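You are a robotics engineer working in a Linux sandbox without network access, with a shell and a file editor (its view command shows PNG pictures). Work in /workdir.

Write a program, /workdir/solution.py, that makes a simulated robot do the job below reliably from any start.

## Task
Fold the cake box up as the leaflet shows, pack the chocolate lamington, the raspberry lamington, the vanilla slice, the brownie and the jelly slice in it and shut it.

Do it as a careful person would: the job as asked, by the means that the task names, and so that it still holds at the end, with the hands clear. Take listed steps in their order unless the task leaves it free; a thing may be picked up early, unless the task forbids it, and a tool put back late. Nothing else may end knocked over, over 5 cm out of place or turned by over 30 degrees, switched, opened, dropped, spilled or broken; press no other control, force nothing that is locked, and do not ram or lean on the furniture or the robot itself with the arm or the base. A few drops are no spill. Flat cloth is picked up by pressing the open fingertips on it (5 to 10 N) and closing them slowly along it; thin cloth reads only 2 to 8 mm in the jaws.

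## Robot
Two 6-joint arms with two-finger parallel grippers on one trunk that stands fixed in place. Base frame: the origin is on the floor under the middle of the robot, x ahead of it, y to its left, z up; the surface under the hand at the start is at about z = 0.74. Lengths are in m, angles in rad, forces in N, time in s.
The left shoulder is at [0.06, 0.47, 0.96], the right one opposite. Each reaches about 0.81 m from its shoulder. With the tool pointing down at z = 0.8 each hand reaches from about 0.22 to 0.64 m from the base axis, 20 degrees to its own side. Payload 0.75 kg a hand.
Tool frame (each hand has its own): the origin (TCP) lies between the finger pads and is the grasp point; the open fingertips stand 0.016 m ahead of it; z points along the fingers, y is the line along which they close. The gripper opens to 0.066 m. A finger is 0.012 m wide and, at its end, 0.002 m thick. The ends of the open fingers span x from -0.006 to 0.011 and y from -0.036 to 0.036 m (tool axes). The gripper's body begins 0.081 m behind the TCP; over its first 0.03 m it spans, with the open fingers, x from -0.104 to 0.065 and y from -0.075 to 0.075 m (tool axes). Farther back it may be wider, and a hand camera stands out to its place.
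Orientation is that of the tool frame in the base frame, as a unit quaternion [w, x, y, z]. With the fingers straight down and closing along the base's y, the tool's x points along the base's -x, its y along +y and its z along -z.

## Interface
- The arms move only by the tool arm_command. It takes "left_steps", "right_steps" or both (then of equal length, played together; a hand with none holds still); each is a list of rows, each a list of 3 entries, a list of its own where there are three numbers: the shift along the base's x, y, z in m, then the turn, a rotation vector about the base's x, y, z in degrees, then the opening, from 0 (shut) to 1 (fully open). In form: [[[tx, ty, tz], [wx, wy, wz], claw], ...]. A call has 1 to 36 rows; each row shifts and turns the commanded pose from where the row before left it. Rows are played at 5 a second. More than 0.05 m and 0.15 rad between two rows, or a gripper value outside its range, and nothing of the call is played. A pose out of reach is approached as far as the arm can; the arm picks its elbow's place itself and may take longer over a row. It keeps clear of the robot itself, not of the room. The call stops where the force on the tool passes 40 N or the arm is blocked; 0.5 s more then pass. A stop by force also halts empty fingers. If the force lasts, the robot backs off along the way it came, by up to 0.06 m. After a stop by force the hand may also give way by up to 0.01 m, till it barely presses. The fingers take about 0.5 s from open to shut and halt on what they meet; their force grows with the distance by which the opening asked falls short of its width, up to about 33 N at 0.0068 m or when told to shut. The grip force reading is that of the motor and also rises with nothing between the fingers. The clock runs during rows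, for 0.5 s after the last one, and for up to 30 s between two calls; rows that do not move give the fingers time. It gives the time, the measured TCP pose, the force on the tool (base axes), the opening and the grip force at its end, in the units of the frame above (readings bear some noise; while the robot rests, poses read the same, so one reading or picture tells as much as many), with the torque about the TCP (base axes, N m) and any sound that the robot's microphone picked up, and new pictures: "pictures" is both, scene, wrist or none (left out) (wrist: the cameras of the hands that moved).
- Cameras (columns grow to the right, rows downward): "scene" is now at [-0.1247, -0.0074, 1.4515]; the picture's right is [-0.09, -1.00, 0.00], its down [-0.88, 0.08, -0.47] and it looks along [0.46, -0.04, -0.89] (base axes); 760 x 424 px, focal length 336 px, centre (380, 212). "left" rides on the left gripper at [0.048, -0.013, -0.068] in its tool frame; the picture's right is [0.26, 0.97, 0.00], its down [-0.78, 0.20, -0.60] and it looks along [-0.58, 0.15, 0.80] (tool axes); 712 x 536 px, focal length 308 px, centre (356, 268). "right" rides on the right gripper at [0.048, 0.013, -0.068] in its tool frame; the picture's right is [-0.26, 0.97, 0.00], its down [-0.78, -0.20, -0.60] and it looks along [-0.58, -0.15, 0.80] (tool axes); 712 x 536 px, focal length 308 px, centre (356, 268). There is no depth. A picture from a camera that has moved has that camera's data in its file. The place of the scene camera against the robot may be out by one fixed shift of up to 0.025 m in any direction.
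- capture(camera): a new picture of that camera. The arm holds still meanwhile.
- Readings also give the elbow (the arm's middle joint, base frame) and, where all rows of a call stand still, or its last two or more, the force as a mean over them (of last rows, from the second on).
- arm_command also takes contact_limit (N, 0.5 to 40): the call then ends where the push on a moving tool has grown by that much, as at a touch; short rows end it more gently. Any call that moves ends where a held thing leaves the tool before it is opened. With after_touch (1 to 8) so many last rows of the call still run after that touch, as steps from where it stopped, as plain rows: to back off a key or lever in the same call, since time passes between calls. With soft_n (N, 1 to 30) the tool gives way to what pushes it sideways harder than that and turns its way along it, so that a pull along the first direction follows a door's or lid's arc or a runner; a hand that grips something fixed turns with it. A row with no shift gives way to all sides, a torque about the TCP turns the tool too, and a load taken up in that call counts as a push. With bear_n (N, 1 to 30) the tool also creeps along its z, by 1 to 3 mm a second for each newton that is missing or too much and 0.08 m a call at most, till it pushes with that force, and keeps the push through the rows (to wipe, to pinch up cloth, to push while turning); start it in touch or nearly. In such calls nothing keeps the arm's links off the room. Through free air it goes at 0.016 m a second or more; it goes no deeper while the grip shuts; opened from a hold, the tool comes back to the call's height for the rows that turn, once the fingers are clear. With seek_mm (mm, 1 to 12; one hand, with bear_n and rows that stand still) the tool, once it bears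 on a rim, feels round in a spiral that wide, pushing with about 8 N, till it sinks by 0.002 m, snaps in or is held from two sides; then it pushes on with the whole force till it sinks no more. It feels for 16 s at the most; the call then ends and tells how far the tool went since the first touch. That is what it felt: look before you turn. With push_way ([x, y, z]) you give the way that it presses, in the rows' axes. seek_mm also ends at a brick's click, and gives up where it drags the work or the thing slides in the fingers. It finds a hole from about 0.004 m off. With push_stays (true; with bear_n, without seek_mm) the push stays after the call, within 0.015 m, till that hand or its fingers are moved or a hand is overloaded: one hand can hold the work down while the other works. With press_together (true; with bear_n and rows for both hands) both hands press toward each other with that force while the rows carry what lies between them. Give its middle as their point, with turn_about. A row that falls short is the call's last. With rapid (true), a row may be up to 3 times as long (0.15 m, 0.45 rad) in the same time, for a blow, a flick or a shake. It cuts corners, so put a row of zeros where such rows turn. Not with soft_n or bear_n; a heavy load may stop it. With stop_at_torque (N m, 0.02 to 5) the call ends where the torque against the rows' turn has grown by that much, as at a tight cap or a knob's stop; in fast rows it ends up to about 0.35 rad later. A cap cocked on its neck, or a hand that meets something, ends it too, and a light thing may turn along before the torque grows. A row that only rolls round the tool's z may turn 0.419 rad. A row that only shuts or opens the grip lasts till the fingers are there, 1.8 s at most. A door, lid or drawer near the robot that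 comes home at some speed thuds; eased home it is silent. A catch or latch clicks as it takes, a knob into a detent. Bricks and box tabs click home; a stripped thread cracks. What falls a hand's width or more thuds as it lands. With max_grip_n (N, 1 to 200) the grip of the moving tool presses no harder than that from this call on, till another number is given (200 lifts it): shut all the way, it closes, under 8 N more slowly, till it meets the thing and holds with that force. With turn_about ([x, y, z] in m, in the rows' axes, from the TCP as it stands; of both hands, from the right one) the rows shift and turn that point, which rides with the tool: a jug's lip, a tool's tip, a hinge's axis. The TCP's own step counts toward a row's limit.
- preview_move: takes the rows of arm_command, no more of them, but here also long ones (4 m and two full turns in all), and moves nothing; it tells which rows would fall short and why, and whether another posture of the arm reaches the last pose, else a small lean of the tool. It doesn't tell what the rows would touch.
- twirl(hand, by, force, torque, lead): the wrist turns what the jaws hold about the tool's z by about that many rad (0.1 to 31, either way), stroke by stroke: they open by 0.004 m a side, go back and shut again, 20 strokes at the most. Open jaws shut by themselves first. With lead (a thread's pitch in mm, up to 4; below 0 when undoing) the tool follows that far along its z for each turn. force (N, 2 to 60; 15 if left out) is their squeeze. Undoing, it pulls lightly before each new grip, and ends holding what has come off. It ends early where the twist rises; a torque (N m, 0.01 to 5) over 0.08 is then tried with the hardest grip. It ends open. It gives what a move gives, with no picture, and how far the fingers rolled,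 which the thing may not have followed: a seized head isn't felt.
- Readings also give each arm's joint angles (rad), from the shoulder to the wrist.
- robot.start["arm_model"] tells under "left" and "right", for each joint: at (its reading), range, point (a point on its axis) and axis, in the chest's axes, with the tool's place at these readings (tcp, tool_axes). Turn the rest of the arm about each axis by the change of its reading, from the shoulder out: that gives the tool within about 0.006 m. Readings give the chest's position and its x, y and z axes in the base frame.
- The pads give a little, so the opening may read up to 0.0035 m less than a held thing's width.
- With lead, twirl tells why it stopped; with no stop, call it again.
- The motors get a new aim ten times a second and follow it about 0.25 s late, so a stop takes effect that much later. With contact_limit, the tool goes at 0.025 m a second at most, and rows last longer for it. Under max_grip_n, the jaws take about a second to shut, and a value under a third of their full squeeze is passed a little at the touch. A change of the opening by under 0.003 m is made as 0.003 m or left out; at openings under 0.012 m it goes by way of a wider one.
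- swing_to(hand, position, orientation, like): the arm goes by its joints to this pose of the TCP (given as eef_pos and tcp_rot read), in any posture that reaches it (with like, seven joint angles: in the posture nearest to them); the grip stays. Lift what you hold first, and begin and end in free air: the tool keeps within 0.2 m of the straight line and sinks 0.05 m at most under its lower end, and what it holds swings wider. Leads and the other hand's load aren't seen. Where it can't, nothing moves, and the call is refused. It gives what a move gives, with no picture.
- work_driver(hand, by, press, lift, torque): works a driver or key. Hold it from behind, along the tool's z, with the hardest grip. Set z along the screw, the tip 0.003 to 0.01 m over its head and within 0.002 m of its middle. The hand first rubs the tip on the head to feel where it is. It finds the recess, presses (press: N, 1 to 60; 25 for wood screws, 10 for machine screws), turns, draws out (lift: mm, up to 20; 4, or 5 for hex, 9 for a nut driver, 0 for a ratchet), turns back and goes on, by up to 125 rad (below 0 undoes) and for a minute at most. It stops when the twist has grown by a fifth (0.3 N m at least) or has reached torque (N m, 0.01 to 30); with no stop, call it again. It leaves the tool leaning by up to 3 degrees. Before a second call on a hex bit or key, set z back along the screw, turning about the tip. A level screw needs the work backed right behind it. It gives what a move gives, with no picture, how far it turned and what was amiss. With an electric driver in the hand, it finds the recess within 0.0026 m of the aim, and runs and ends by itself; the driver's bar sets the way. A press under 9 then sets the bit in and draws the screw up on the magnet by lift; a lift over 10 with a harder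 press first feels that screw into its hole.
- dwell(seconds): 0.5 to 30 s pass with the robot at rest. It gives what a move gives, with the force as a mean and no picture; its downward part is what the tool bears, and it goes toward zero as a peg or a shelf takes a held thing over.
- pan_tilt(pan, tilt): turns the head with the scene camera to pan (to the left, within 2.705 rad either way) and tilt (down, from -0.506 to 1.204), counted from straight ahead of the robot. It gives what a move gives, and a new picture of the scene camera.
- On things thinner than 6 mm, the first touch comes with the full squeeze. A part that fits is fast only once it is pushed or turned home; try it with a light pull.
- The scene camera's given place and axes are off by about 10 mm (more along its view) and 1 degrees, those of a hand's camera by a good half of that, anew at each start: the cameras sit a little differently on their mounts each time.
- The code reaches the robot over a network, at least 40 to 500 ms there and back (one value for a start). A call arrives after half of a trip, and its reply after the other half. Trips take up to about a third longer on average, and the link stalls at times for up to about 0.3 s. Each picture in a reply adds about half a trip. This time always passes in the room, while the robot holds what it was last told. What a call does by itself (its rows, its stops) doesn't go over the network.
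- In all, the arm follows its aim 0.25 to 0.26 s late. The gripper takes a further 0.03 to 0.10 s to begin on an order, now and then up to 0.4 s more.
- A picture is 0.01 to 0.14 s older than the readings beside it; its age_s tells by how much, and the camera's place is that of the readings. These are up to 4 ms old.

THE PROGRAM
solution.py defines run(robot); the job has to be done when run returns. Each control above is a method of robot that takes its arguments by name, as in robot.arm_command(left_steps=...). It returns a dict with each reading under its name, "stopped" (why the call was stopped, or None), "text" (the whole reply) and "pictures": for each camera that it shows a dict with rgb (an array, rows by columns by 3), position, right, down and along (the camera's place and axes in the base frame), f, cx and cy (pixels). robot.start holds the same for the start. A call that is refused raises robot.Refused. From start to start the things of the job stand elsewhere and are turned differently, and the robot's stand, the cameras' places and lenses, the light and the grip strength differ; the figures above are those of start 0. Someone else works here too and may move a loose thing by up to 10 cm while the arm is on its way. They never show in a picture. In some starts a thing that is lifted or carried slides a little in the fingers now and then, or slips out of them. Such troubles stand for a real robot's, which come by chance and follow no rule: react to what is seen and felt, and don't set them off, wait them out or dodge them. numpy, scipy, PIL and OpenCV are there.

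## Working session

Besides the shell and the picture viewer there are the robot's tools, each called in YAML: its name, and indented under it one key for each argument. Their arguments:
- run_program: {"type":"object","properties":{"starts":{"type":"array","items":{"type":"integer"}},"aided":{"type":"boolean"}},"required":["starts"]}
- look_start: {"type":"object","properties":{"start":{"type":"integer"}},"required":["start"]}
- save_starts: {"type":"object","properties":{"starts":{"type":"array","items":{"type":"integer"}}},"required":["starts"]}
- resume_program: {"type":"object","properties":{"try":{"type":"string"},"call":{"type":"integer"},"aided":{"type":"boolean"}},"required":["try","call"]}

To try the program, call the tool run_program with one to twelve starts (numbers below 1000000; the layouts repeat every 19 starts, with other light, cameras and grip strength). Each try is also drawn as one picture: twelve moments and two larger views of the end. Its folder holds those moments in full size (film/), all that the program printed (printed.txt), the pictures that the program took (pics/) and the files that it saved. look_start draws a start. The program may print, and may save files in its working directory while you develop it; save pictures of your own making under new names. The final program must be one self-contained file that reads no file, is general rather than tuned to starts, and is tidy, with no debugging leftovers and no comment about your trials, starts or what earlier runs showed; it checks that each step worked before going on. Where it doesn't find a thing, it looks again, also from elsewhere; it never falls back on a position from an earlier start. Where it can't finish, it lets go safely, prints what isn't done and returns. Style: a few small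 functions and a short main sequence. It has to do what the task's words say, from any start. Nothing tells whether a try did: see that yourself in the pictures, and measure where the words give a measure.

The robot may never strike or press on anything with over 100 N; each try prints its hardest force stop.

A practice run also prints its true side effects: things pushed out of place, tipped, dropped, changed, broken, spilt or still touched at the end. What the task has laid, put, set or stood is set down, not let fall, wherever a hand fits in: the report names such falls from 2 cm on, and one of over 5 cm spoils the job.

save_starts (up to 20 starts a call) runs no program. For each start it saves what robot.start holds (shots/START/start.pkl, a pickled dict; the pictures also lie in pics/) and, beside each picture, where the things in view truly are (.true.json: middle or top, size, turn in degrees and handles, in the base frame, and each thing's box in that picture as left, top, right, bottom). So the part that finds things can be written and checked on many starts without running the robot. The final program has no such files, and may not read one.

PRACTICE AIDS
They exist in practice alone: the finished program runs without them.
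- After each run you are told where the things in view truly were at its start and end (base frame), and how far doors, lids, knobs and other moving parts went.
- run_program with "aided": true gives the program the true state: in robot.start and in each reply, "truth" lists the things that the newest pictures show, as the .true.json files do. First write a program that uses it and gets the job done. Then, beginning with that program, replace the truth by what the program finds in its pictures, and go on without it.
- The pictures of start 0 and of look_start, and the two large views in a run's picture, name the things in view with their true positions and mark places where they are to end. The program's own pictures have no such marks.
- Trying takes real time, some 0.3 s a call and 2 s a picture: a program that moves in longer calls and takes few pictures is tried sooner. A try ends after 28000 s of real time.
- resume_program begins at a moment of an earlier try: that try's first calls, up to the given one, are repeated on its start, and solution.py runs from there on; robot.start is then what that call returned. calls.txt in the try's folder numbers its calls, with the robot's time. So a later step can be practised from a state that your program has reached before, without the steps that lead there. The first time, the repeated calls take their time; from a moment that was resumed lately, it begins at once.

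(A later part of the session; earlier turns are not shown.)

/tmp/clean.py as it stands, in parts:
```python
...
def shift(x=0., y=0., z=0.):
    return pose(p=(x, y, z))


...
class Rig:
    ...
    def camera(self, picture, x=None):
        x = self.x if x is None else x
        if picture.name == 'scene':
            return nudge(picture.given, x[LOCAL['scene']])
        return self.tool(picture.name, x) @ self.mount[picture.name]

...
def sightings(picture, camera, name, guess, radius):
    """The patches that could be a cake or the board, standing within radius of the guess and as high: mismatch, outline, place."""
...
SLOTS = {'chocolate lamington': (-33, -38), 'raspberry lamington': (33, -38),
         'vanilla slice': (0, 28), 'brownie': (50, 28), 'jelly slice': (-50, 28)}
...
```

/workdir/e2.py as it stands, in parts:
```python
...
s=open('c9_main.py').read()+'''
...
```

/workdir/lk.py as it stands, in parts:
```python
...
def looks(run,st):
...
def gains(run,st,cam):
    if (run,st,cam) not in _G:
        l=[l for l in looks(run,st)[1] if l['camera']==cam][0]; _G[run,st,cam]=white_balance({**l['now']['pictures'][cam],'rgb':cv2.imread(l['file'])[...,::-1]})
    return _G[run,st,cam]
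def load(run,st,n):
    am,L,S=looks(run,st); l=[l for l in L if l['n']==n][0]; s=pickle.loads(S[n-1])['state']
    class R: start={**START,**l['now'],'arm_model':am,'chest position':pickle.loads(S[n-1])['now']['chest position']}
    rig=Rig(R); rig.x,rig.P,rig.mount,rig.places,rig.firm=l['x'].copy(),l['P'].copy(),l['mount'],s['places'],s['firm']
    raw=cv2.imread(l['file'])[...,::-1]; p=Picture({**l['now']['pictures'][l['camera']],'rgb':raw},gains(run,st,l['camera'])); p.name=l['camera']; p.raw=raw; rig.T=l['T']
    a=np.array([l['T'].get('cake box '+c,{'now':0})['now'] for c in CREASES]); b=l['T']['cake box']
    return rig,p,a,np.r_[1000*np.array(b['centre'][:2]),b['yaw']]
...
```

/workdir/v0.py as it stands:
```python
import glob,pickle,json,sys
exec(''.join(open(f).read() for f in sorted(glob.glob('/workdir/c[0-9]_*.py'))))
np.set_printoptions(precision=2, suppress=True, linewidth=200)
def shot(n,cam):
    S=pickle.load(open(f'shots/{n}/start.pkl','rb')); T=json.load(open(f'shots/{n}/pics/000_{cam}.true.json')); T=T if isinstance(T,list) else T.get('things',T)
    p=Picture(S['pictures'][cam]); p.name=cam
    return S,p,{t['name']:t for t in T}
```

```bash
cd /workdir; grep -A8 "STEP lock_front" runs/080_start2029/log.txt | cut -c1-2600; echo ======; tail -n 8 runs/080_start2018/log.txt | cut -c1-1200; ls runs/080_start2018/film runs/080_start2018/pics | tail -25; cat c7_cake.py
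```

```text
STEP lock_front () 265
arrange [401.4 351.2] -> [401.4 351.2] 3 [0]
 <267 s0.99 b0,0 y0> <268 l0.99 b0,0 y0>lock  [272](-0,-179,106 w66 g0 F6,-4,-2 b0,0,0 y0 RS=79 LS=81 FW=51 WT=44 IW=-5) [273](2,-147,99 w65 g0 F5,-4,0 b0,0,0 y0 ) [274](2,-127,94 w65 g0 F4,-3,1 b0,0,0 y0 ) [275](2,-107,89 w65 g0 F5,-4,1 b0,0,0 y0 ) [276](1,-89,80 w66 g0 F-6,2,5 b0,0,0 y0 ) [277](1,-71,71 w65 g0 F-5,1,4 b0,0,0 y0 ) [278](1,-51,65 w66 g0 F-4,2,3 b0,0,0 y0 ) [279](2,-48,52 w62 g0 F-2,-2,14 b0,0,0 y0 ) [280](1,-37,53 w59 g0 F0,-1,0 b0,0,0 y0 ) [281](2,-38,47 w61 g4 F-1,3,15 b0,0,0 y0 ) [282](-0,-36,47 w59 g0 F-1,1,1 b0,0,0 y0 ) [283](1,-44,40 w60 g1 F-0,2,6 b0,0,0 y0 ) [284](-1,-47,32 w54 g1 F1,2,5 b0,0,0 y0 ) [285](-3,-54,26 w44 g1 F3,-1,6 b0,0,0 y0 ) [286](-3,-59,21 w32 g1 F1,1,4 b0,0,0 y0 )  [287] stopped in row 2 (left hand): the held thing left the tool; the commanded pose is now the measured one
 [288](-4,-67,16 w21 g2 F-4,1,6 b0,0,0 y0 )  [289] stopped in row 4 (left hand): the held thing left the tool; the commanded pose is now the measured one
 [290](-4,-74,11 w10 g2 F1,-2,1 b0,0,0 y0 )rock  [292](-5,-74,10 w12 g22 F5,-3,3 b0,0,0 y0 )rock  [293](-5,-76,11 w17 g22 F3,-3,5 b0,0,0 y0 )rock  [294](-3,-76,13 w21 g22 F1,-3,7 b0,0,0 y0 )rock  [295](-2,-77,15 w23 g22 F0,-3,8 b0,0,0 y0 )press  [306](-0,-65,57 w66 g0 F-2,2,15 b0,0,0 y0 )press  [310](-0,-64,56 w66 g0 F-2,5,33 b0,0,0 y0 )judge 943:54,50,54 825:70,71,107 864:56,54,73 916:56,58,44 585:54,46,-5
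 <313 s0.98 l1.00 b-0,-0 y0 RS=83~83 LS=84~84 RFE=80~80 LFE=80~80 FW=54~54 WT=50~50 IW=54~54>
STEP lock_front () 313
======
 <390 s0.97 l0.97 b-0,0 y0 RBE=81~81 LBE=86~86 BW=25~25 FL=54~54 RW=98~98>
STEP fold_flap ('left lid wing',) 390
arrange [375.3 340. ] -> [415. 330.] -8 [(1, 20)]
 <392 s0.97 b0,0 y0> <393 l0.98 b0,0 y0>shove  [398](129,-26,30 w2 g23 F-7,3,3 b0,0,0 y0 FL=55 RW=100) <401 s0.96 b0,-0 y0> <402 l0.99 b0,0 y0>arranged [-0.9  1.   0.  -0.   0.   0.4]
 <404 s0.96 b-0,0 y0> <405 l0.90 b0,0 y0>curl  [411](-91,243,49 w66 g0 F-2,-3,2 b0,0,-0 y0 ) [412](-86,252,22 w66 g0 F-3,-2,3 b0,0,-0 y0 ) [413](-88,254,16 w55 g0 F-5,-7,18 b0,0,-0 y0 ) [414](-89,255,12 w45 g0 F-5,-3,16 b0,0,-0 y0 ) [415](-90,255,8 w39 g2 F-0,-3,5 b0,0,-0 y0 ) [416](-92,258,4 w34 g3 F-2,-3,9 b0,0,-0 y0 ) [417](-9,-1,10 w2 g23 F4,2,1 b0,0,-0 y0 ) [419](7,0,12 w2 g23 F-2,-3,-5 b0,0,-0 y0 ) [420](-83,257,7 w62 g0 F-4,-4,3 b0,0,-0 y0 ) [422](-83,259,5 w61 g0 F2,-1,24 b0,0,-0 y0 )15  [423](-59,258,5 w16 g0 F-1,-4,20 b0,0,-0 y0 ) [424](-56,261,3 w38 g3 F-3,-1,21 b0,0,-0 y0 ) [426](-76,259,10 w52 g0 F5,4,-1 b0,0,-0 y0 ) [428](-83,241,75 w2 g14 F5,3,-4 b0,0,-0 y0 )judge 1153:105 908:80 877:66 800:60 700:23 727:0
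 <432 s0.97 l0.99 b0,0 y0 RBE=81~81 LBE=86~86 BW=22~22 FL=57~57 RW=100~100 LW=105~105>
STEP make_ready () 432
 <434 s0.97 b-0,-0 y0>
421_scene.png
422_left.json
422_left.png
424_scene.json
424_scene.png
425_left.json
425_left.png
433_scene.json
433_scene.png
434_left.json
434_left.png
436_scene.json
436_scene.png
437_left.json
437_left.png
464_scene.json
464_scene.png
465_left.json
465_left.png
467_scene.json
467_scene.png
469_right.json
469_right.png
472_left.json
472_left.png


# ---------------------------------------------------------------- the cakes

def brown(red, warm, light):
    return (abs(red - .54) < .26) & (warm > -.12) & (light < .15) & (red - 2 * warm - .3 * light > .18)


def rosy(red, warm, light):
    return (red > .4) & (warm < -.03) & (light > -.5) | (red > .9)


def yellow(red, warm, light):
    return (red > .05) & (warm > -.015) & (light > .15) & (light - 2 * red - warm > -.25)


def white(red, warm, light):
    return (abs(red - .2) < .13) & (abs(warm + .135) < .115) & (light > .1)


# thing: size, depth of its coloured part, test for its colour (against the table's), and its usual colour
LOOKS = {
    'chocolate lamington': ((44, 44, 28), 25, brown, (.41, .04, -.2)),
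    'raspberry lamington': ((44, 44, 28), 25, rosy, (.58, -.26, .3)),
    'vanilla slice': ((36, 54, 27), 2, yellow, (.19, .06, .55)),
    'brownie': ((36, 54, 24), 24, brown, (.42, .04, -.62)),
    'jelly slice': ((36, 54, 26), 4, rosy, (1.1, -.2, -.1)),
    'board': ((150, 270, 10), 5, white, (.17, -.09, .45)),
}


def block(name):
    """The corners of a thing's coloured part."""
    size, depth = LOOKS[name][:2]
    return np.array([(x * size[0], y * size[1], size[2] - z) for x in (-.5, .5) for y in (-.5, .5) for z in (0, depth)])


def sightings(picture, camera, name, guess, radius):
    """The patches that could be a cake or the board, standing within radius of the guess and as high: mismatch, outline, place."""
    (test, usual), corners, found = LOOKS[name][2:], block(name), []
    for outline, free, colour in picture.patches(test):
        x, y, _ = picture.on_plane(camera, outline, guess[2, 3] + corners[:, 2].mean()).mean(0)
        place, off = pose(guess[:3, :3], (x, y, guess[2, 3])), norm([x, y] - guess[:2, 3])
        share = cv2.contourArea(outline) / cv2.contourArea(picture.hull(camera, carry(place, corners)))
        if off < radius and .35 < share < 1.5:
            tint = norm((colour / max(1, colour[0] / 1.1) - usual) * [.5, 1, 1])
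            found.append((tint + .5 * abs(share - .85) + .1 * off / radius, free, place))
    return sorted(found, key=lambda sighting: sighting[0])


def find(picture, camera, name, guess, radius):
    """The pose of the best of those sightings, or None."""
    for _, free, place in sightings(picture, camera, name, guess, radius):
        return picture.fit_block(camera, free, block(name), place)


SLOTS = {'chocolate lamington': (-33, -38), 'raspberry lamington': (33, -38),
         'vanilla slice': (0, 28), 'brownie': (50, 28), 'jelly slice': (-50, 28)}
# The outline of the fingers and the cameras across the jaws: x and z from the fingertips.
CONTOUR = [(-110, 0, -98), (-55, 0, -98), (-31, 0, -75), (-5, 0, 0), (5, 0, 0), (21, 0, -75), (32, 0, -82), (60, 0, -82), (60, 0, -105)]
PROFILE = np.linspace(CONTOUR[:-1], CONTOUR[1:], 20).reshape(-1, 3)


def slot(rig, name):
    return rig.box() @ shift(*SLOTS[name], 3)


def cake_grip(spin, lean):
    """The hand's pose against a cake: closing across its width (spin 90 or 270) or its length."""
    return shift(z=12) @ turn(Z, spin) @ turn(Y, -lean) @ DOWN


def span(name, spin):
    return LOOKS[name][0][spin % 180 == 0]


def off_others(rig, name, points):
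    """How far these points are from the other cakes."""
    return min((abs(carry(inv(rig.places[other]), points)) - np.multiply(LOOKS[other][0], (.5, .5, 1))).max(1).min()
               for other in SLOTS if other != name)


def grip_margin(rig, hand, name, T, jaws):
    """By how much a hand can reach this pose from above, and keeps off the box's walls and the other cakes there."""
    P = carry(inv(rig.box()) @ T, PROFILE)
    walls = np.maximum(abs(abs(P[:, :2]).max(1) - 92) - 6, P[:, 2] - 55).min()
    fingers = [(x * (5 + .3 * h), y * (jaws / 2 + 2.4 + .2 * h), -h) for x in (-1, 0, 1) for y in (-1, 1) for h in (0, 8, 16)]
    least = min(walls + 3, off_others(rig, name, carry(T, fingers)) - 2)
    return min(least, rig.margin(hand, [T, shift(z=80) @ T], 0) - 2) if least > 0 else least


def best_carry(rig, name, source, target):
    """How best to take a cake from one place to another: merit (below 0 if it can't be), hand, grip, turn of the cake."""
    options = []
    for hand in OFFSET:
        for lean in (0, 12, 24, 30, 35, -12):
            pick, put = ({spin: grip_margin(rig, hand, name, T @ cake_grip(spin, lean), span(name, spin) + room)
                          for spin in range(0, 360, 90)} for T, room in ((source, 22), (target, 2)))
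            for a in pick:
                for b in put:
                    if span(name, a) == span(name, b):
                        ease = 1 - abs(lean) / 150 - .4 * (span(name, a) > 50) - .02 * (a != b)
                        options.append((min(pick[a], put[b], 5) * ease, hand, (a, lean), b - a))
    return max(options)


def surface(rig, place):
    """This pose, set on what lies under it: the box's floor, the board or the table."""
    on_box, on_board = (abs(carry(inv(T), place[:3, 3])[:2]) for T in (rig.box(), rig.places['board']))
    return shift(z=(3 if (on_box < 92).all() else 10 if (on_board < (75, 135)).all() else 0) - place[2, 3]) @ place


def spot(rig, picture, name, radius):
    """Looks for a cake within radius of where it was. Tells whether it is there."""
    for _ in range(2):
        place = find(picture, rig.camera(picture), name, rig.places[name], radius)
        if place is None:
            return False
        old, step = rig.places[name], 90 if 'lamington' in name else 180
        place = surface(rig, place @ turn(Z, -step * round(gap(old, place)[5] / step)))
        rig.places[name] = place
        if abs(place[2, 3] - old[2, 3]) < 1:
            break
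    return True


def shows(rig, picture, name):
    """Whether a cake's colour shows where its top is taken to be."""
    (width, length, height), _, test, _ = LOOKS[name]
    top = [(x * width, y * length, height) for x, y in product(np.linspace(-.4, .4, 9), repeat=2)]
    uv = picture.project(rig.camera(picture), carry(rig.places[name], top))[0]
    return test(*[sample(cv2.blur(plane, (5, 5)), uv) for plane in cv2.split(picture.colour)]).mean() > .5


def pick(rig, hand, name, grip):
    """Takes a cake gently. Tells whether it is in the jaws."""
    width = span(name, grip[0])
    jaws = min(66, width + 16)
    rig.travel(hand, shift(z=65) @ rig.places[name] @ cake_grip(*grip), height=75 if rig.tool(hand)[1, 3] < rig.box()[1, 3] + 80 else None)
    for height in (65, 32):
        before = rig.places[name]
        rig.settle(hand, shift(z=height) @ before @ cake_grip(*grip), 66, 2 if height > 40 else 1)
        if not spot(rig, rig.capture(hand), name, 40):
            return False
        moved, goal = norm(gap(before, rig.places[name])), rig.places[name] @ cake_grip(*grip)
        say('spot', gap(before, rig.places[name])[[0, 1, 5]], end='')
        if moved > 8 and height < 40 or moved > 25 and grip_margin(rig, hand, name, goal, jaws) < 0:
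            return False
    rig.settle(hand, shift(z=24) @ goal, jaws)
    rig.settle(hand, goal, jaws, 2.5, 1)
    rig.grip(hand, 0, 3)
    say(rig.st(hand), end='')
    if abs(rig.width(hand) + 4 - width) < 6:
        return True
    release(rig, hand, jaws)
    return False


def release(rig, hand, jaws):
    rig.grip(hand, jaws)
    rig.move(hand, (shift(z=65) @ rig.tool(hand), jaws))


def deliver(rig, hand, name, grip, width):
    """Brings the cake in the jaws down on the place that is noted for it. Tells whether it got there."""
    rig.move(hand, (shift(z=max(0, 70 - rig.tool(hand)[2, 3])) @ rig.tool(hand), 0))
    rig.travel(hand, shift(z=80) @ rig.places[name] @ grip, 0, 100)
    corners = np.array(list(product((-.65, .65), (-.65, .65), (-.2, 1.2)))) * LOOKS[name][0]
    try:
        for camera in ('scene', hand):
            rig.look(camera, carry(rig.tool(hand) @ inv(grip), corners))
    except Astray:
        return False
    for height in (60, 10, 0):
        goal = shift(z=height) @ rig.places[name] @ grip
        rig.settle(hand, goal, 0, 1.2, 2 if height else 1)
        say(rig.st(hand), end='')
        if rig.width(hand) < width - 8 or norm(gap(rig.tool(hand), goal)[:3]) > 8:
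            return False
    return True


def put(rig, hand, name, target):
    """Sets the cake in the jaws down at a place, or else back where it stood. Tells whether it is seen there."""
    width, source = rig.width(hand), rig.places[name]
    grip = inv(source) @ rig.tool(hand)
    rig.places[name] = target
    if not deliver(rig, hand, name, grip, width):
        rig.places[name] = source
        if rig.width(hand) > width - 8:
            say('BACK', end=' ')
            rig.travel(hand, shift(z=60) @ source @ grip, 0, 100)
            for height in (40, 10, 0):
                rig.settle(hand, shift(z=height) @ source @ grip, 0, 1.2, 1)
            release(rig, hand, width + 9)
        rig.grip(hand, 66)
        return False
    release(rig, hand, width + 9)
    rig.grip(hand, 66)
    picture = rig.capture(hand)
    return shows(rig, picture, name) or spot(rig, picture, name, 30)


def find_board(rig, picture):
    """Looks for the board in a scene picture. Tells whether its place is known."""
    board = find(picture, rig.camera(picture), 'board', rig.places['board'] if 'board' in rig.places else shift(450, -100), 330)
    if board is not None:
        rig.places['board'] = board
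    return 'board' in rig.places


def packed(rig, name):
    return name in rig.places and norm(gap(slot(rig, name), rig.places[name])[:2]) < 14


def tell_apart(rig, picture, names):
    """Looks for these cakes about the board and the box, each in a patch of its own. Gives the names of those that don't show."""
    guess, known = rig.places['board'] @ shift(z=10), [rig.places[name] for name in SLOTS if name not in names]
    between = np.linspace(guess[:2, 3], rig.box()[:2, 3])
    options = [[s for s in sightings(picture, rig.camera(picture), name, guess, 700)
                if norm(between - s[2][:2, 3], axis=1).min() < 220][:3] + [(.6, None, None)] for name in names]

    def mismatch(choice):
        places = known + [place for *_, place in choice if place is not None]
        clashes = sum(norm(gap(a, b)[:2]) < 25 for a, b in combinations(places, 2))
        return 10 * clashes + sum(sighting[0] ** 2 for sighting in choice)

    missing = []
    for name, (*_, place) in zip(names, min(product(*options), key=mismatch)):
        if place is not None:
            rig.places[name] = place
        if place is None or not spot(rig, picture, name, 20):
            missing.append(name)
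    return missing


def over(rig, place):
    """A hand, and a pose for it from which its camera has this place in view."""
    hand = min(OFFSET, key=lambda hand: norm(place[:3, 3] - rig.arms[hand].shoulder))
    way = heading(place[:3, 3] - rig.arms[hand].shoulder)
    return hand, rig.arms[hand].drawn_in(shift(*place[:2, 3], 200) @ turn(Z, way) @ shift(-90) @ DOWN)


def survey(rig):
    """Finds the board and the cakes that are not packed: from the head, else from above the board or the box."""
    rig.park('left')
    rig.park('right')
    picture = rig.look('scene')
    find_board(rig, picture)
    rig.views = rig.views[:1] + [picture]
    missing = tell_apart(rig, picture, [name for name in SLOTS if not packed(rig, name)])
    for place in (rig.places['board'], rig.box()):
        if missing:
            hand, view = over(rig, place)
            rig.travel(hand, view)
            missing = tell_apart(rig, rig.capture(hand), missing)
            rig.park(hand)
    if missing:
        raise Failed(f'the {missing[0]} is not to be seen')


def halfway(rig, name):
    """A free place on the board from which the other hand can take a cake on, with the merit of the worse leg."""
    places = [rig.places['board'] @ shift(x, y, 10) for x in range(-44, 45, 22) for y in range(-102, 103, 17)]
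    free = [T for T in places if off_others(rig, name, T[None, :3, 3]) > 36]
    free.sort(key=lambda T: norm((T[:3, 3] - rig.arms['left'].shoulder)[:2]))
    merits = [min(best_carry(rig, name, *leg)[0] for leg in ((rig.places[name], T), (T, slot(rig, name)))) for T in free[:8:2]]
    return max(zip(merits, free[:8:2]), key=lambda option: option[0], default=(-1, None))


def plan_carry(rig, name):
    """Hand, grip and target for a cake: its slot if a hand reaches both, else a place in between. None if it can't be taken."""
    target = slot(rig, name)
    merit, hand, grip, spin = best_carry(rig, name, rig.places[name], target)
    better, stop = halfway(rig, name) if merit < 2.5 else (-1, None)
    if better >= max(0, merit + .3):
        target = stop
        merit, hand, grip, spin = best_carry(rig, name, rig.places[name], target)
    say('pack', name, hand, grip, spin, f'{merit:.1f}', target is not stop, end=' ')
    return (hand, grip, target @ turn(Z, spin)) if merit > 0 else None


def carry_cake(rig, name, hand, grip, target):
    rig.park('left' if hand == 'right' else 'right')
    if hand not in rig.mount:
        rig.travel(hand, rig.box() @ shift(0, -170, 110) @ turn(Z, 75) @ turn(Y, -10) @ DOWN, height=110)
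        rig.look(hand)
    if not (pick(rig, hand, name, grip) and put(rig, hand, name, target)):
        rig.places[name] = rig.places['board'] @ shift(z=10)
        survey(rig)


def make_ready(rig):
    """Finds the cakes, and brings the box to where they can be packed and its lid be shut."""
    survey(rig)
    arrange(rig, stretch(rig), *shutting(rig))


def pack_next(rig):
    """Packs the first cake that can be taken. One that is hemmed in waits till its neighbours are gone."""
    for name in SLOTS:
        plan = None if packed(rig, name) else plan_carry(rig, name)
        if plan:
            return carry_cake(rig, name, *plan)
    make_ready(rig)
```

```bash
cd /workdir; python3 - <<'E'
import cv2,numpy as np
d='runs/080_start2018/pics/'
a=cv2.imread(d+'467_scene.png'); b=cv2.imread(d+'469_right.png'); c=cv2.imread(d+'472_left.png')
a=cv2.resize(a,None,fx=1.4,fy=1.4); 
im=np.zeros((a.shape[0]+536,1424,3),np.uint8); im[:a.shape[0],:a.shape[1]]=a; im[a.shape[0]:,:712]=b; im[a.shape[0]:,712:]=c
cv2.imwrite('a.png',im)
E
cat c2_pic.py
```

```text
# ---------------------------------------------------------------- pictures

class Picture:
    """A camera's picture, with maps of what is table, card and robot."""

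    def __init__(self, data, gains=1):
        self.f, self.centre = data['f'], np.array([data['cx'], data['cy']]) - .5
        axes = Rotation.from_matrix(np.c_[data['right'], data['down'], data['along']]).as_matrix()
        self.given = pose(axes, 1000 * (np.array(data['position']) - TABLE_Z * Z))
        self.rgb = cv2.GaussianBlur((data['rgb'] * gains).astype(np.float32), (0, 0), .7) + 1
        self.grey = self.rgb.mean(2)
        self.red, self.warm = (np.log(self.rgb[..., i] / self.rgb[..., i + 1]) for i in (0, 1))
        table = (self.red < -.06) & (self.warm > 0) & (self.grey > 50)
        card = (abs(self.red - .19) < .16) & (abs(self.warm - .33) < .18) & (self.grey > 80)
        colour = np.dstack([self.red, self.warm, np.log(self.grey)])
        green, brown = (np.median(colour[where], 0) if where.sum() > 300 else usual
                        for where, usual in ((table, (-.16, .14, 4.8)), (card, (.13, .26, 5.))))
        self.colour, self.light, cool = colour - green, np.exp(brown[2]), (green[1] + brown[1]) / 2 - self.warm
        dim = self.grey < .42 * self.light
        self.near = len(dim) > 500          # a hand's camera
        self.dark = cv2.dilate(opened(dim, 15 if self.near else 5).astype(np.uint8), np.ones((5, 5))) > 0
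        self.card = np.clip(2 * self.colour[..., 0] / (brown[0] - green[0]) - 1, -1, 1)      # 1 card, -1 table, 0 neither
        self.card[np.where(self.card > 0, cool > .04, self.near & (self.colour[..., 1] < -.15) & (self.grey < .8 * self.light))] = 0
        self.card -= .5 * self.near * ((cool > .07) & (self.colour[..., 0] < .3) & (self.grey > 100) & (self.card > -.5))
        self.card[dim] = .7
        self.card[self.dark] = 0
        slope = np.hypot(*np.gradient(np.log(self.grey)))
        self.on_card = cv2.erode(cv2.blur(self.card, (3, 3)), np.ones((7, 7) if self.near else (3, 3))) > .3
        self.busy = cv2.GaussianBlur(np.tanh(slope / .06), (0, 0), 1.5 if self.near else .6) * self.on_card

    def project(self, camera, points):
        d = (points - camera[:3, 3]) @ camera[:3, :3]
        return self.centre + self.f * d[..., :2] / np.maximum(d[..., 2:], 1), d[..., 2]

    def on_plane(self, camera, pixels, z=0.):
        rays = np.c_[(np.asarray(pixels) - self.centre) / self.f, np.ones(len(pixels))] @ camera[:3, :3].T
        return camera[:3, 3] + rays * ((z - camera[2, 3]) / rays[:, 2:])

    def fill(self, mask, camera, corners, value=1):
        """Draws a flat polygon, cut off where it passes behind the camera."""
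        depth, kept = (corners - camera[:3, 3]) @ camera[:3, 2] - 15, []
        for i in range(len(corners)):
            if (depth[i - 1] > 0) != (depth[i] > 0):
                kept.append(corners[i] + (corners[i - 1] - corners[i]) * depth[i] / (depth[i] - depth[i - 1]))
            if depth[i] > 0:
                kept.append(corners[i])
        if kept:
            cv2.fillPoly(mask, [np.round(16 * self.project(camera, np.array(kept))[0]).astype(np.int32)], value, shift=4)

    def silhouette(self, camera, frames):
        mask = np.zeros(self.grey.shape, np.uint8)
        for name, T in frames.items():
            outline = np.array(PANELS[name][3], float)
            for z in (-1.5, 0, 1.5):
                self.fill(mask, camera, carry(T, np.c_[outline, np.full(len(outline), z)]))
        return mask

    def depth(self, camera, frames, pixels):
        """How far from the camera the model's nearest panel lies at these pixels."""
        rays, nearest = np.c_[(pixels - self.centre) / self.f, np.ones(len(pixels))], np.full(len(pixels), np.inf)
        for name, mask in zip(NAMES, PANEL_MASKS):
            C = inv(frames[name]) @ camera
            way = rays @ C[:3, :3].T
            t = -C[2, 3] / (way[:, 2] + 1e-9)
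            u, v = np.clip(C[:2, 3] + t[:, None] * way[:, :2] + 400.5, 0, 799).astype(int).T
            nearest = np.where((mask[v, u] > 0) & (t > 15), np.minimum(nearest, t), nearest)
        return nearest

    def edge_points(self, camera, frames):
        """The model's edge points that show: panel, place, pixel, outward normal, and whether card lies behind them."""
        T = np.array([frames[name] for name in NAMES])[EDGE_PANEL]
        P = np.einsum('nij,nj->ni', T[:, :3, :3], EDGE_POINT) + T[:, :3, 3]
        uv, depth = self.project(camera, P)
        along = self.project(camera, P + .5 * np.einsum('nij,nj->ni', T[:, :3, :3], EDGE_WAY))[0] - uv
        n = along[:, ::-1] * [1, -1] / (norm(along, axis=1)[:, None] + 1e-9)
        mask = self.silhouette(camera, frames)
        ahead, behind = (sample(mask, uv + k * n, 0) for k in (1.2, -1.2))
        n[ahead > behind] *= -1
        within = (depth > 20) & (uv > 3).all(1) & (uv < np.array(mask.shape[::-1]) - 4).all(1)
        outer = within & (EDGE_POINT[:, 2] != 0) & (ahead != behind) & (sample(mask, uv + 4 * n, 0) == 0)
        inner = within & (EDGE_POINT[:, 2] == 0) & (sample(self.on_card, uv, 0) > 0)
        step = n[inner] * (1 + 2.5 * self.f / depth[inner, None])
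        here, *sides = (self.depth(camera, frames, uv[inner] + k * step) - depth[inner] for k in (0, 1, -1))
        inner[inner] = (here > -4) & (np.max(sides, 0) > 12) & (np.max(sides, 0) < 500)
        keep = outer | inner
        return EDGE_PANEL[keep], P[keep], uv[keep], n[keep], inner[keep]

    def find_seams(self, uv, n, reach):
        """How far along n an edge of card shows against other card, and whether one does."""
        s = np.arange(-reach - 1, reach + 1.5, .5)
        busy = sample(self.busy, uv[:, None] + s[:, None] * n[:, None])
        best = (busy * (1 - .3 * abs(s) / reach)).argmax(1)
        peak = np.maximum(0, busy - .7 * busy[np.arange(len(uv)), best, None]) * (abs(s - s[best, None]) < 5)
        return peak @ s / (peak.sum(1) + 1e-9), (busy.max(1) > .3) & (abs(s[best]) <= reach)

    def find_edges(self, uv, n, reach):
        """How far along n the card really ends, and whether such an edge shows at all."""
        w = max(3, reach // 4)
        s = np.arange(-reach - w, reach + w + 1)
        sums = np.c_[np.zeros(len(uv)), np.cumsum(sample(self.card, uv[:, None] + s[:, None] * n[:, None]), 1)]
        i = np.arange(w, len(s) - w)
        inside, outside = (sums[:, i] - sums[:, i - w]) / w, (sums[:, i + 1] - sums[:, i + 1 + w]) / w
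        clear = np.minimum(inside, outside) > .4
        best = (np.where(clear, inside + outside, -2) - .2 * abs(s[i]) / reach).argmax(1)
        r, k = np.arange(len(uv)), i[best]
        return s[k] + (sums[r, k + 3] - sums[r, k - 2]) / 2, clear[r, best]

    def patches(self, test):
        """The patches whose colour passes this test: outline, free part of it, and colour."""
        colour = cv2.GaussianBlur(self.colour.astype(np.float32), (0, 0), 1.5 if self.near else .3)
        mask = cv2.medianBlur(test(*colour.T).T.astype(np.uint8), 5 if self.near else 3)
        hidden = np.pad((self.dark & (colour[..., 0] < .25))[1:-1, 1:-1], 1, constant_values=1)
        hidden = cv2.dilate(hidden.astype(np.uint8), np.ones((7, 7))) > 0
        for outline in cv2.findContours(mask, cv2.RETR_EXTERNAL, cv2.CHAIN_APPROX_NONE)[0]:
            u, v = outline[:, 0].T
            if (~hidden[v, u]).sum() > 20:
                inside = cv2.fillPoly(np.zeros_like(mask), [outline], 1) > 0
                yield outline[:, 0], outline[~hidden[v, u], 0], np.median(colour[inside], 0)

    def hull(self, camera, points):
        return cv2.convexHull(self.project(camera, points)[0].astype(np.float32))[:, 0]

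    def hide(self, camera, points):
        """Leaves out the part of the picture that a thing with these corners covers."""
        mask = cv2.fillConvexPoly(np.zeros(self.grey.shape, np.uint8), self.hull(camera, points).astype(np.int32), 1) > 0
        self.card[mask] = self.busy[mask] = self.on_card[mask] = 0

    def fit_block(self, camera, pixels, corners, guess):
        """The level pose at which a block with these corners has its outline on these pixels."""
        def placed(v):
            return shift(*v[:2]) @ guess @ turn(Z, v[2])

        def misfit(v):
            uv = self.project(camera, carry(placed(v), corners))[0]
            uv = uv[cv2.convexHull(uv.astype(np.float32), returnPoints=False)[:, 0]]
            n = (np.roll(uv, -1, 0) - uv)[:, ::-1] * [1, -1]
            n /= norm(n, axis=1)[:, None]
            return np.r_[(pixels @ n.T - (n * uv).sum(1)).max(1) + v[3], v[3]]

        fits = [least_squares(misfit, [0, 0, yaw, 1.], loss='soft_l1', max_nfev=25) for yaw in (0, 45, 90, 135)]
        return placed(min(fits, key=lambda fit: fit.cost).x)


def white_balance(data):
    """The gains that give the table its usual colour in a camera's pictures. It is the greenest large thing in front of the robot."""
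    picture = Picture(data)
    uv, depth = picture.project(picture.given, np.mgrid[280:650:5, -400:650:5, 0:1].reshape(3, -1).T)
    u, v = uv[(depth > 20) & (uv > 0).all(1) & (uv < picture.grey.shape[::-1]).all(1)].astype(int).T
    rgb, red, grey = picture.rgb[v, u], picture.red[v, u], picture.grey[v, u]
    lit = grey > .45 * np.percentile(grey, 90)
    return (118, 137, 118) / np.median(rgb[lit & (red < np.percentile(red[lit], 4) + .1)], 0)


def opened(mask, size):
    """The mask without its parts that are narrower than size."""
    return cv2.morphologyEx(mask.astype(np.uint8), cv2.MORPH_OPEN, np.ones((size, size))) > 0


def sample(image, pixels, order=1):
    return map_coordinates(image, [pixels[..., 1], pixels[..., 0]], order=order, mode='nearest')


def finger_edges(width):
    """Points on the fingers' outlines (frame between the fingertips), their direction, and the way into the finger."""
    rows = []
    for s in (1, -1):
        near, far = np.array([4.9, s * width / 2, 0]), np.array([-4.8, s * width / 2, 0])
        outer, up_far, up_near = near + s * 2.45 * Y, np.array([-.352, s * .095, -1]), np.array([.213, s * .4, -1])
        for a, b, inward, n in ((near - 2 * X, far + 2 * X, -Z, 6), (far + 3 * up_far, far + 40 * up_far, X, 10),
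                                (outer + 3 * up_near, outer + 22 * up_near, -X, 10)):
            rows += [(a + u * (b - a), (b - a) / norm(b - a), inward) for u in np.linspace(0, 1, n)]
    return [np.array(column) for column in zip(*rows)]


def camera_mount(picture, given, width):
    """The hand camera's pose against the fingertips, from how the open fingers show in its picture."""
    P, way, inward = finger_edges(width)

    def outline(camera, moved=0):
        uv, along, into = (picture.project(camera, P - moved + .1 * d)[0] for d in (0, way, inward))
        n = (along - uv)[..., ::-1] * [1, -1]
        return uv, -n / norm(n, axis=-1, keepdims=True) * np.sign(((into - uv) * n).sum(-1, keepdims=True))

    grid = np.stack(np.meshgrid(*[np.arange(-18, 19, 2.)] * 3), -1).reshape(-1, 1, 3)
    uv, n = outline(given, grid)
    soft = cv2.GaussianBlur(np.clip(picture.grey, 60, 100), (0, 0), 3)
    d = np.r_[grid[(sample(soft, uv + 6 * n) - sample(soft, uv - 6 * n)).sum(1).argmax(), 0], 0, 0, 0]
    for reach in (10, 4):
        uv, n = outline(nudge(given, d))
        line = uv[:, None] + np.arange(-reach, reach + .1, .25)[:, None] * n[:, None]
        step = sample(picture.grey, line + n[:, None]) - sample(picture.grey, line - n[:, None])
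        edge, seen = line[np.arange(len(uv)), step.argmax(1)], step.max(1) > 15
        d = least_squares(lambda d: np.r_[((outline(nudge(given, d))[0] - edge) * n).sum(1) * seen, d[:3] / 12, d[3:] / .5],
                          d, loss='soft_l1').x
    return nudge(given, d)
```

View /workdir/a.png

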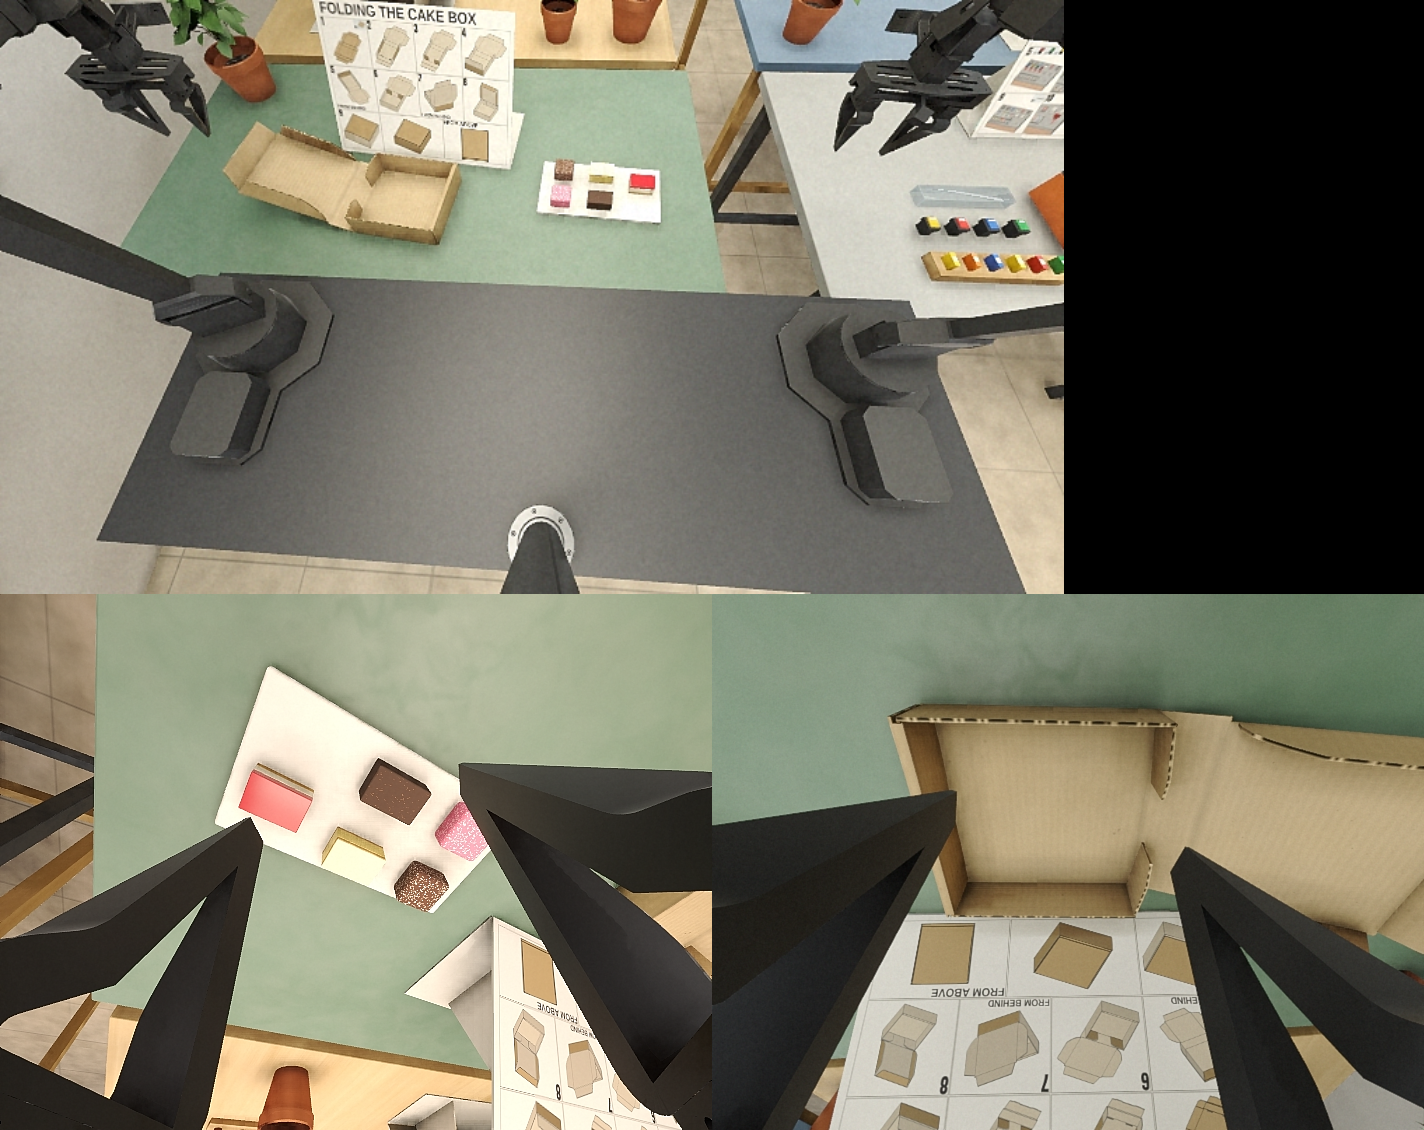

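```bash
cd /workdir; cat lk.py; cat k5.py; cat > k6.py <<'E'
from lk import *
import json
def pic(run,st,name,gains=None):
    d=f'runs/{run:03d}_start{st}/pics/'; j=json.load(open(d+name+'.json')); 
    return j
print(pic(80,2018,'467_scene').keys())
E
python3 k6.py
```

```text
import glob,pickle,sys
exec(open('v0.py').read()); RESUME=''; exec(open('dev.py').read())
START=pickle.load(open('shots/10/start.pkl','rb'))
_L={}
def looks(run,st):
    if (run,st) not in _L:
        d=f'runs/{run:03d}_start{st}/'; am,L=pickle.load(open(d+'looks.pkl','rb'))
        fs=sorted([f for f in glob.glob(d+'pics/*.png') if '/000_' not in f],key=lambda f:int(f.split('/')[-1].split('_')[0])); i=0
        for l in L:
            pos=np.array(l['now']['pictures'][l['camera']]['position'])
            while i<len(fs) and not(fs[i].endswith(l['camera']+'.png') and norm(np.array(json.load(open(fs[i][:-3]+'json'))['position'])-pos)<1e-3): i+=1
            l['file']=fs[i] if i<len(fs) else None; i+=1
        _L[run,st]=am,L,pickle.load(open(d+'states.pkl','rb'))
    return _L[run,st]
_G={}
def gains(run,st,cam):
    if (run,st,cam) not in _G:
        l=[l for l in looks(run,st)[1] if l['camera']==cam][0]; _G[run,st,cam]=white_balance({**l['now']['pictures'][cam],'rgb':cv2.imread(l['file'])[...,::-1]})
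    return _G[run,st,cam]
def load(run,st,n):
    am,L,S=looks(run,st); l=[l for l in L if l['n']==n][0]; s=pickle.loads(S[n-1])['state']
    class R: start={**START,**l['now'],'arm_model':am,'chest position':pickle.loads(S[n-1])['now']['chest position']}
    rig=Rig(R); rig.x,rig.P,rig.mount,rig.places,rig.firm=l['x'].copy(),l['P'].copy(),l['mount'],s['places'],s['firm']
    raw=cv2.imread(l['file'])[...,::-1]; p=Picture({**l['now']['pictures'][l['camera']],'rgb':raw},gains(run,st,l['camera'])); p.name=l['camera']; p.raw=raw; rig.T=l['T']
    a=np.array([l['T'].get('cake box '+c,{'now':0})['now'] for c in CREASES]); b=l['T']['cake box']
    return rig,p,a,np.r_[1000*np.array(b['centre'][:2]),b['yaw']]
def sheet(ims,cols,sc=1.,out='a.png'):
    ims=[cv2.resize(i,None,fx=sc,fy=sc,interpolation=cv2.INTER_AREA) for i in ims]
    H=max(i.shape[0] for i in ims);W=max(i.shape[1] for i in ims)
    ims=[cv2.copyMakeBorder(i,0,H-i.shape[0],0,W-i.shape[1],0) for i in ims]; ims+=[ims[0]*0]*(-len(ims)%cols)
    cv2.imwrite(out,np.vstack([np.hstack(ims[i:i+cols]) for i in range(0,len(ims),cols)]))
def draw(rig,p,x=None,label=''):
    im=np.ascontiguousarray(p.raw[...,::-1]); x=rig.x if x is None else x
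    if p.name=='scene': im=cv2.resize(im,None,fx=2,fy=2,interpolation=cv2.INTER_CUBIC)
    _,P,uv,n,inner=p.edge_points(rig.camera(p,x),rig.frames(x))
    for u,i in zip(uv,inner): cv2.circle(im,tuple(np.round((u*2+.5) if p.name=='scene' else u).astype(int)),1 if p.name=='scene' else 2,(255,0,0) if i else (255,0,255),-1)
    if p.name!='scene': im=im[::-1,::-1].copy()
    else: im=im[150:686,250:962].copy()
    cv2.putText(im,label,(4,22),0,.7,(0,255,255),2); return im
exec(open('lk.py').read()); import os
from multiprocessing import Pool
def one(n):
    S=pickle.load(open(f'shots/{n}/start.pkl','rb')); T={t['name']:t for t in json.load(open(f'shots/{n}/pics/000_scene.true.json'))['things']}
    class R: start=S
    rig=Rig(R); d=S['pictures']['scene']; p=Picture(d,white_balance(d)); p.name='scene'; rig.x[BOX][:2]=420,250
    rig.search(p); b=T['cake box']; e=np.r_[rig.x[BOX][:2]-1000*np.array(b['centre'][:2]),rig.x[BOX][5]-b['yaw']]; a=rig.agreement(p)
    ok=find_board(rig,p); out=''
    if norm(e[:2])>30 or abs(e[2])>4 or a<.85: out+=f' BOX {e} {a:.2f}'
    if not ok: return n,a,out+' no board'
    if 'cake board' in T:
        eb=rig.places['board'][:2,3]-1000*np.array(T['cake board']['centre'][:2])-e[:2]
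        if norm(eb)>30: out+=f' board {eb}'
    miss=tell_apart(rig,p,list(SLOTS))
    for c in SLOTS:
        if c in miss: out+=f' miss:{c[:5]}{"" if c in T else "(hid)"}'
        elif c in T and norm(rig.places[c][:2,3]-1000*np.array(T[c]['centre'][:2])-e[:2])>28: out+=f' WRONG:{c[:5]}'
    return n,a,out
with Pool(2) as P: res=P.map(one,sorted(map(int,os.listdir('shots'))))
print(np.percentile([r[1] for r in res],[0,5,50]).round(3).tolist())
for n,a,o in res:
    if o: print(n,n%19,o)
dict_keys(['position', 'right', 'down', 'along', 'f', 'cx', 'cy', 'age_s'])
```

```bash
cd /workdir; sed -i "s/a=np.array(\[l\['T'\].get('cake box '+c,{'now':0})\['now'\] for c in CREASES\]); b=l\['T'\]\['cake box'\]/a=np.array([l['T'].get('cake box '+c,{'now':0})['now'] for c in CREASES]); b=l['T'].get('cake box',{'centre':[0,0],'yaw':0})/" lk.py; cat > k6.py <<'E'
from lk import *
np.set_printoptions(precision=2)
L=looks(80,2018)[1]
for l in L[-3:]:
    rig,p,_,_=load(80,2018,l['n']); print(l['n'],l['camera'],gains(80,2018,l['camera']))
    for name in SLOTS:
        print('  ',name,[(round(s[0],2),s[2][:2,3].round()) for s in sightings(p,rig.camera(p),name,shift(470,-100,10),300)])
    if l['camera']=='scene': u,v=400,141
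    elif l['camera']=='right': u,v=462,238
    else: continue
    print(p.raw[v-3:v+4,u-3:u+4].reshape(-1,3).mean(0), p.colour[v-3:v+4,u-3:u+4].reshape(-1,3).mean(0),p.colour[v-3:v+4,u-3:u+4].reshape(-1,3).std(0))
    if p.name=='scene': print((100*p.colour[v-10:v+10,u-10:u+10,0]).astype(int)); print((100*p.colour[v-10:v+10:3,u-10:u+10,1]).astype(int))
E
python3 k6.py
```

```text
434 scene [0.73 0.76 0.77]
   chocolate lamington [(np.float64(0.2), array([498., -18.])), (np.float64(0.4), array([419., -96.]))]
   raspberry lamington [(np.float64(0.75), array([ 474., -192.]))]
   vanilla slice []
   brownie [(np.float64(0.31), array([422., -96.])), (np.float64(0.61), array([502., -18.]))]
   jelly slice [(np.float64(0.15), array([ 466., -189.]))]
[236.02 180.14 189.92] [ 0.39 -0.22  0.18] [0.12 0.02 0.16]
[[11 11 11 11 12 14 19 20 21 22 23 23 24 23 22 21 20 18 16 15]
 [11 11 11 12 15 21 25 25 26 26 26 29 30 28 26 26 25 21 17 16]
 [10 11 11 13 20 26 28 28 30 26 24 30 32 28 27 29 29 25 19 16]
 [11 11 11 14 24 29 31 33 34 30 25 31 31 26 27 30 32 28 21 15]
 [11 11 11 15 25 30 32 35 36 33 30 33 33 28 26 30 32 29 20 13]
 [11 11 11 15 27 31 30 31 35 32 31 34 33 31 28 30 33 29 18 12]
 [11 11 11 15 26 30 29 26 33 33 30 33 32 31 27 28 32 27 16 11]
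 [11 11 11 16 27 32 32 32 35 36 33 33 30 31 31 31 30 26 15 11]
 [10 11 13 20 27 29 31 32 35 35 31 30 29 30 30 31 31 27 15 11]
 [10 11 14 23 25 25 28 28 30 31 27 26 29 29 30 30 30 26 15 11]
 [10 11 14 26 29 26 28 30 27 29 29 28 32 32 31 29 31 26 15 11]
 [11 11 15 30 38 37 37 40 36 33 37 37 36 36 36 31 33 26 14 11]
 [11 11 15 35 52 56 54 53 51 49 50 48 42 46 49 45 41 27 15 12]
 [11 11 15 37 60 68 68 67 65 65 67 65 59 62 64 60 47 26 14 12]
 [11 11 15 37 61 68 69 71 70 69 68 65 63 66 69 66 47 23 14 12]
 [11 11 14 31 50 58 65 70 69 67 64 62 62 64 65 61 42 20 13 12]
 [11 11 13 19 27 34 43 47 48 50 49 48 50 52 52 49 34 18 13 12]
 [11 11 12 14 15 17 20 21 23 26 27 27 28 27 28 27 22 15 13 12]
 [11 11 13 14 14 15 16 16 17 17 17 18 17 15 14 14 15 14 13 12]
 [11 11 12 14 14 15 15 15 15 15 14 15 14 12 12 12 13 13 13 12]]
[[-13 -13 -12 -11 -11 -11 -11 -12 -11 -10 -10 -10 -10 -10 -10  -9  -9  -9  -9  -9]
 [-13 -13 -13 -14 -16 -18 -20 -21 -21 -21 -20 -20 -20 -19 -19 -19 -18 -16 -11  -9]
 [-14 -13 -13 -14 -18 -20 -20 -19 -21 -22 -21 -21 -21 -20 -20 -20 -19 -16 -13 -12]
 [-11 -12 -13 -15 -17 -18 -19 -19 -20 -20 -20 -20 -20 -20 -20 -20 -19 -17 -15 -12]
 [-12 -13 -14 -17 -20 -22 -22 -22 -22 -22 -22 -22 -22 -23 -24 -23 -20 -15 -12 -10]
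 [-11 -11 -12 -12 -15 -18 -20 -21 -22 -22 -21 -21 -22 -22 -22 -21 -17 -13 -10  -9]
 [-11  -9  -9  -9  -9  -9 -10 -10  -9  -9  -9  -9  -9 -11 -12 -12 -11 -10  -9  -8]]
436 right [0.69 0.75 0.78]
   chocolate lamington [(np.float64(0.17), array([513., -19.])), (np.float64(0.38), array([ 434., -101.])), (np.float64(0.43), array([ 486., -193.]))]
   raspberry lamington [(np.float64(0.33), array([ 489., -193.]))]
   vanilla slice []
   brownie [(np.float64(0.1), array([ 435., -100.])), (np.float64(0.41), array([515., -16.])), (np.float64(0.82), array([ 488., -193.]))]
   jelly slice [(np.float64(0.4), array([ 485., -193.]))]
[246.71 189.27 197.16] [ 0.32 -0.22  0.24] [0.06 0.01 0.03]
439 left [0.99 0.98 1.02]
   chocolate lamington []
   raspberry lamington []
   vanilla slice []
   brownie []
   jelly slice []
```

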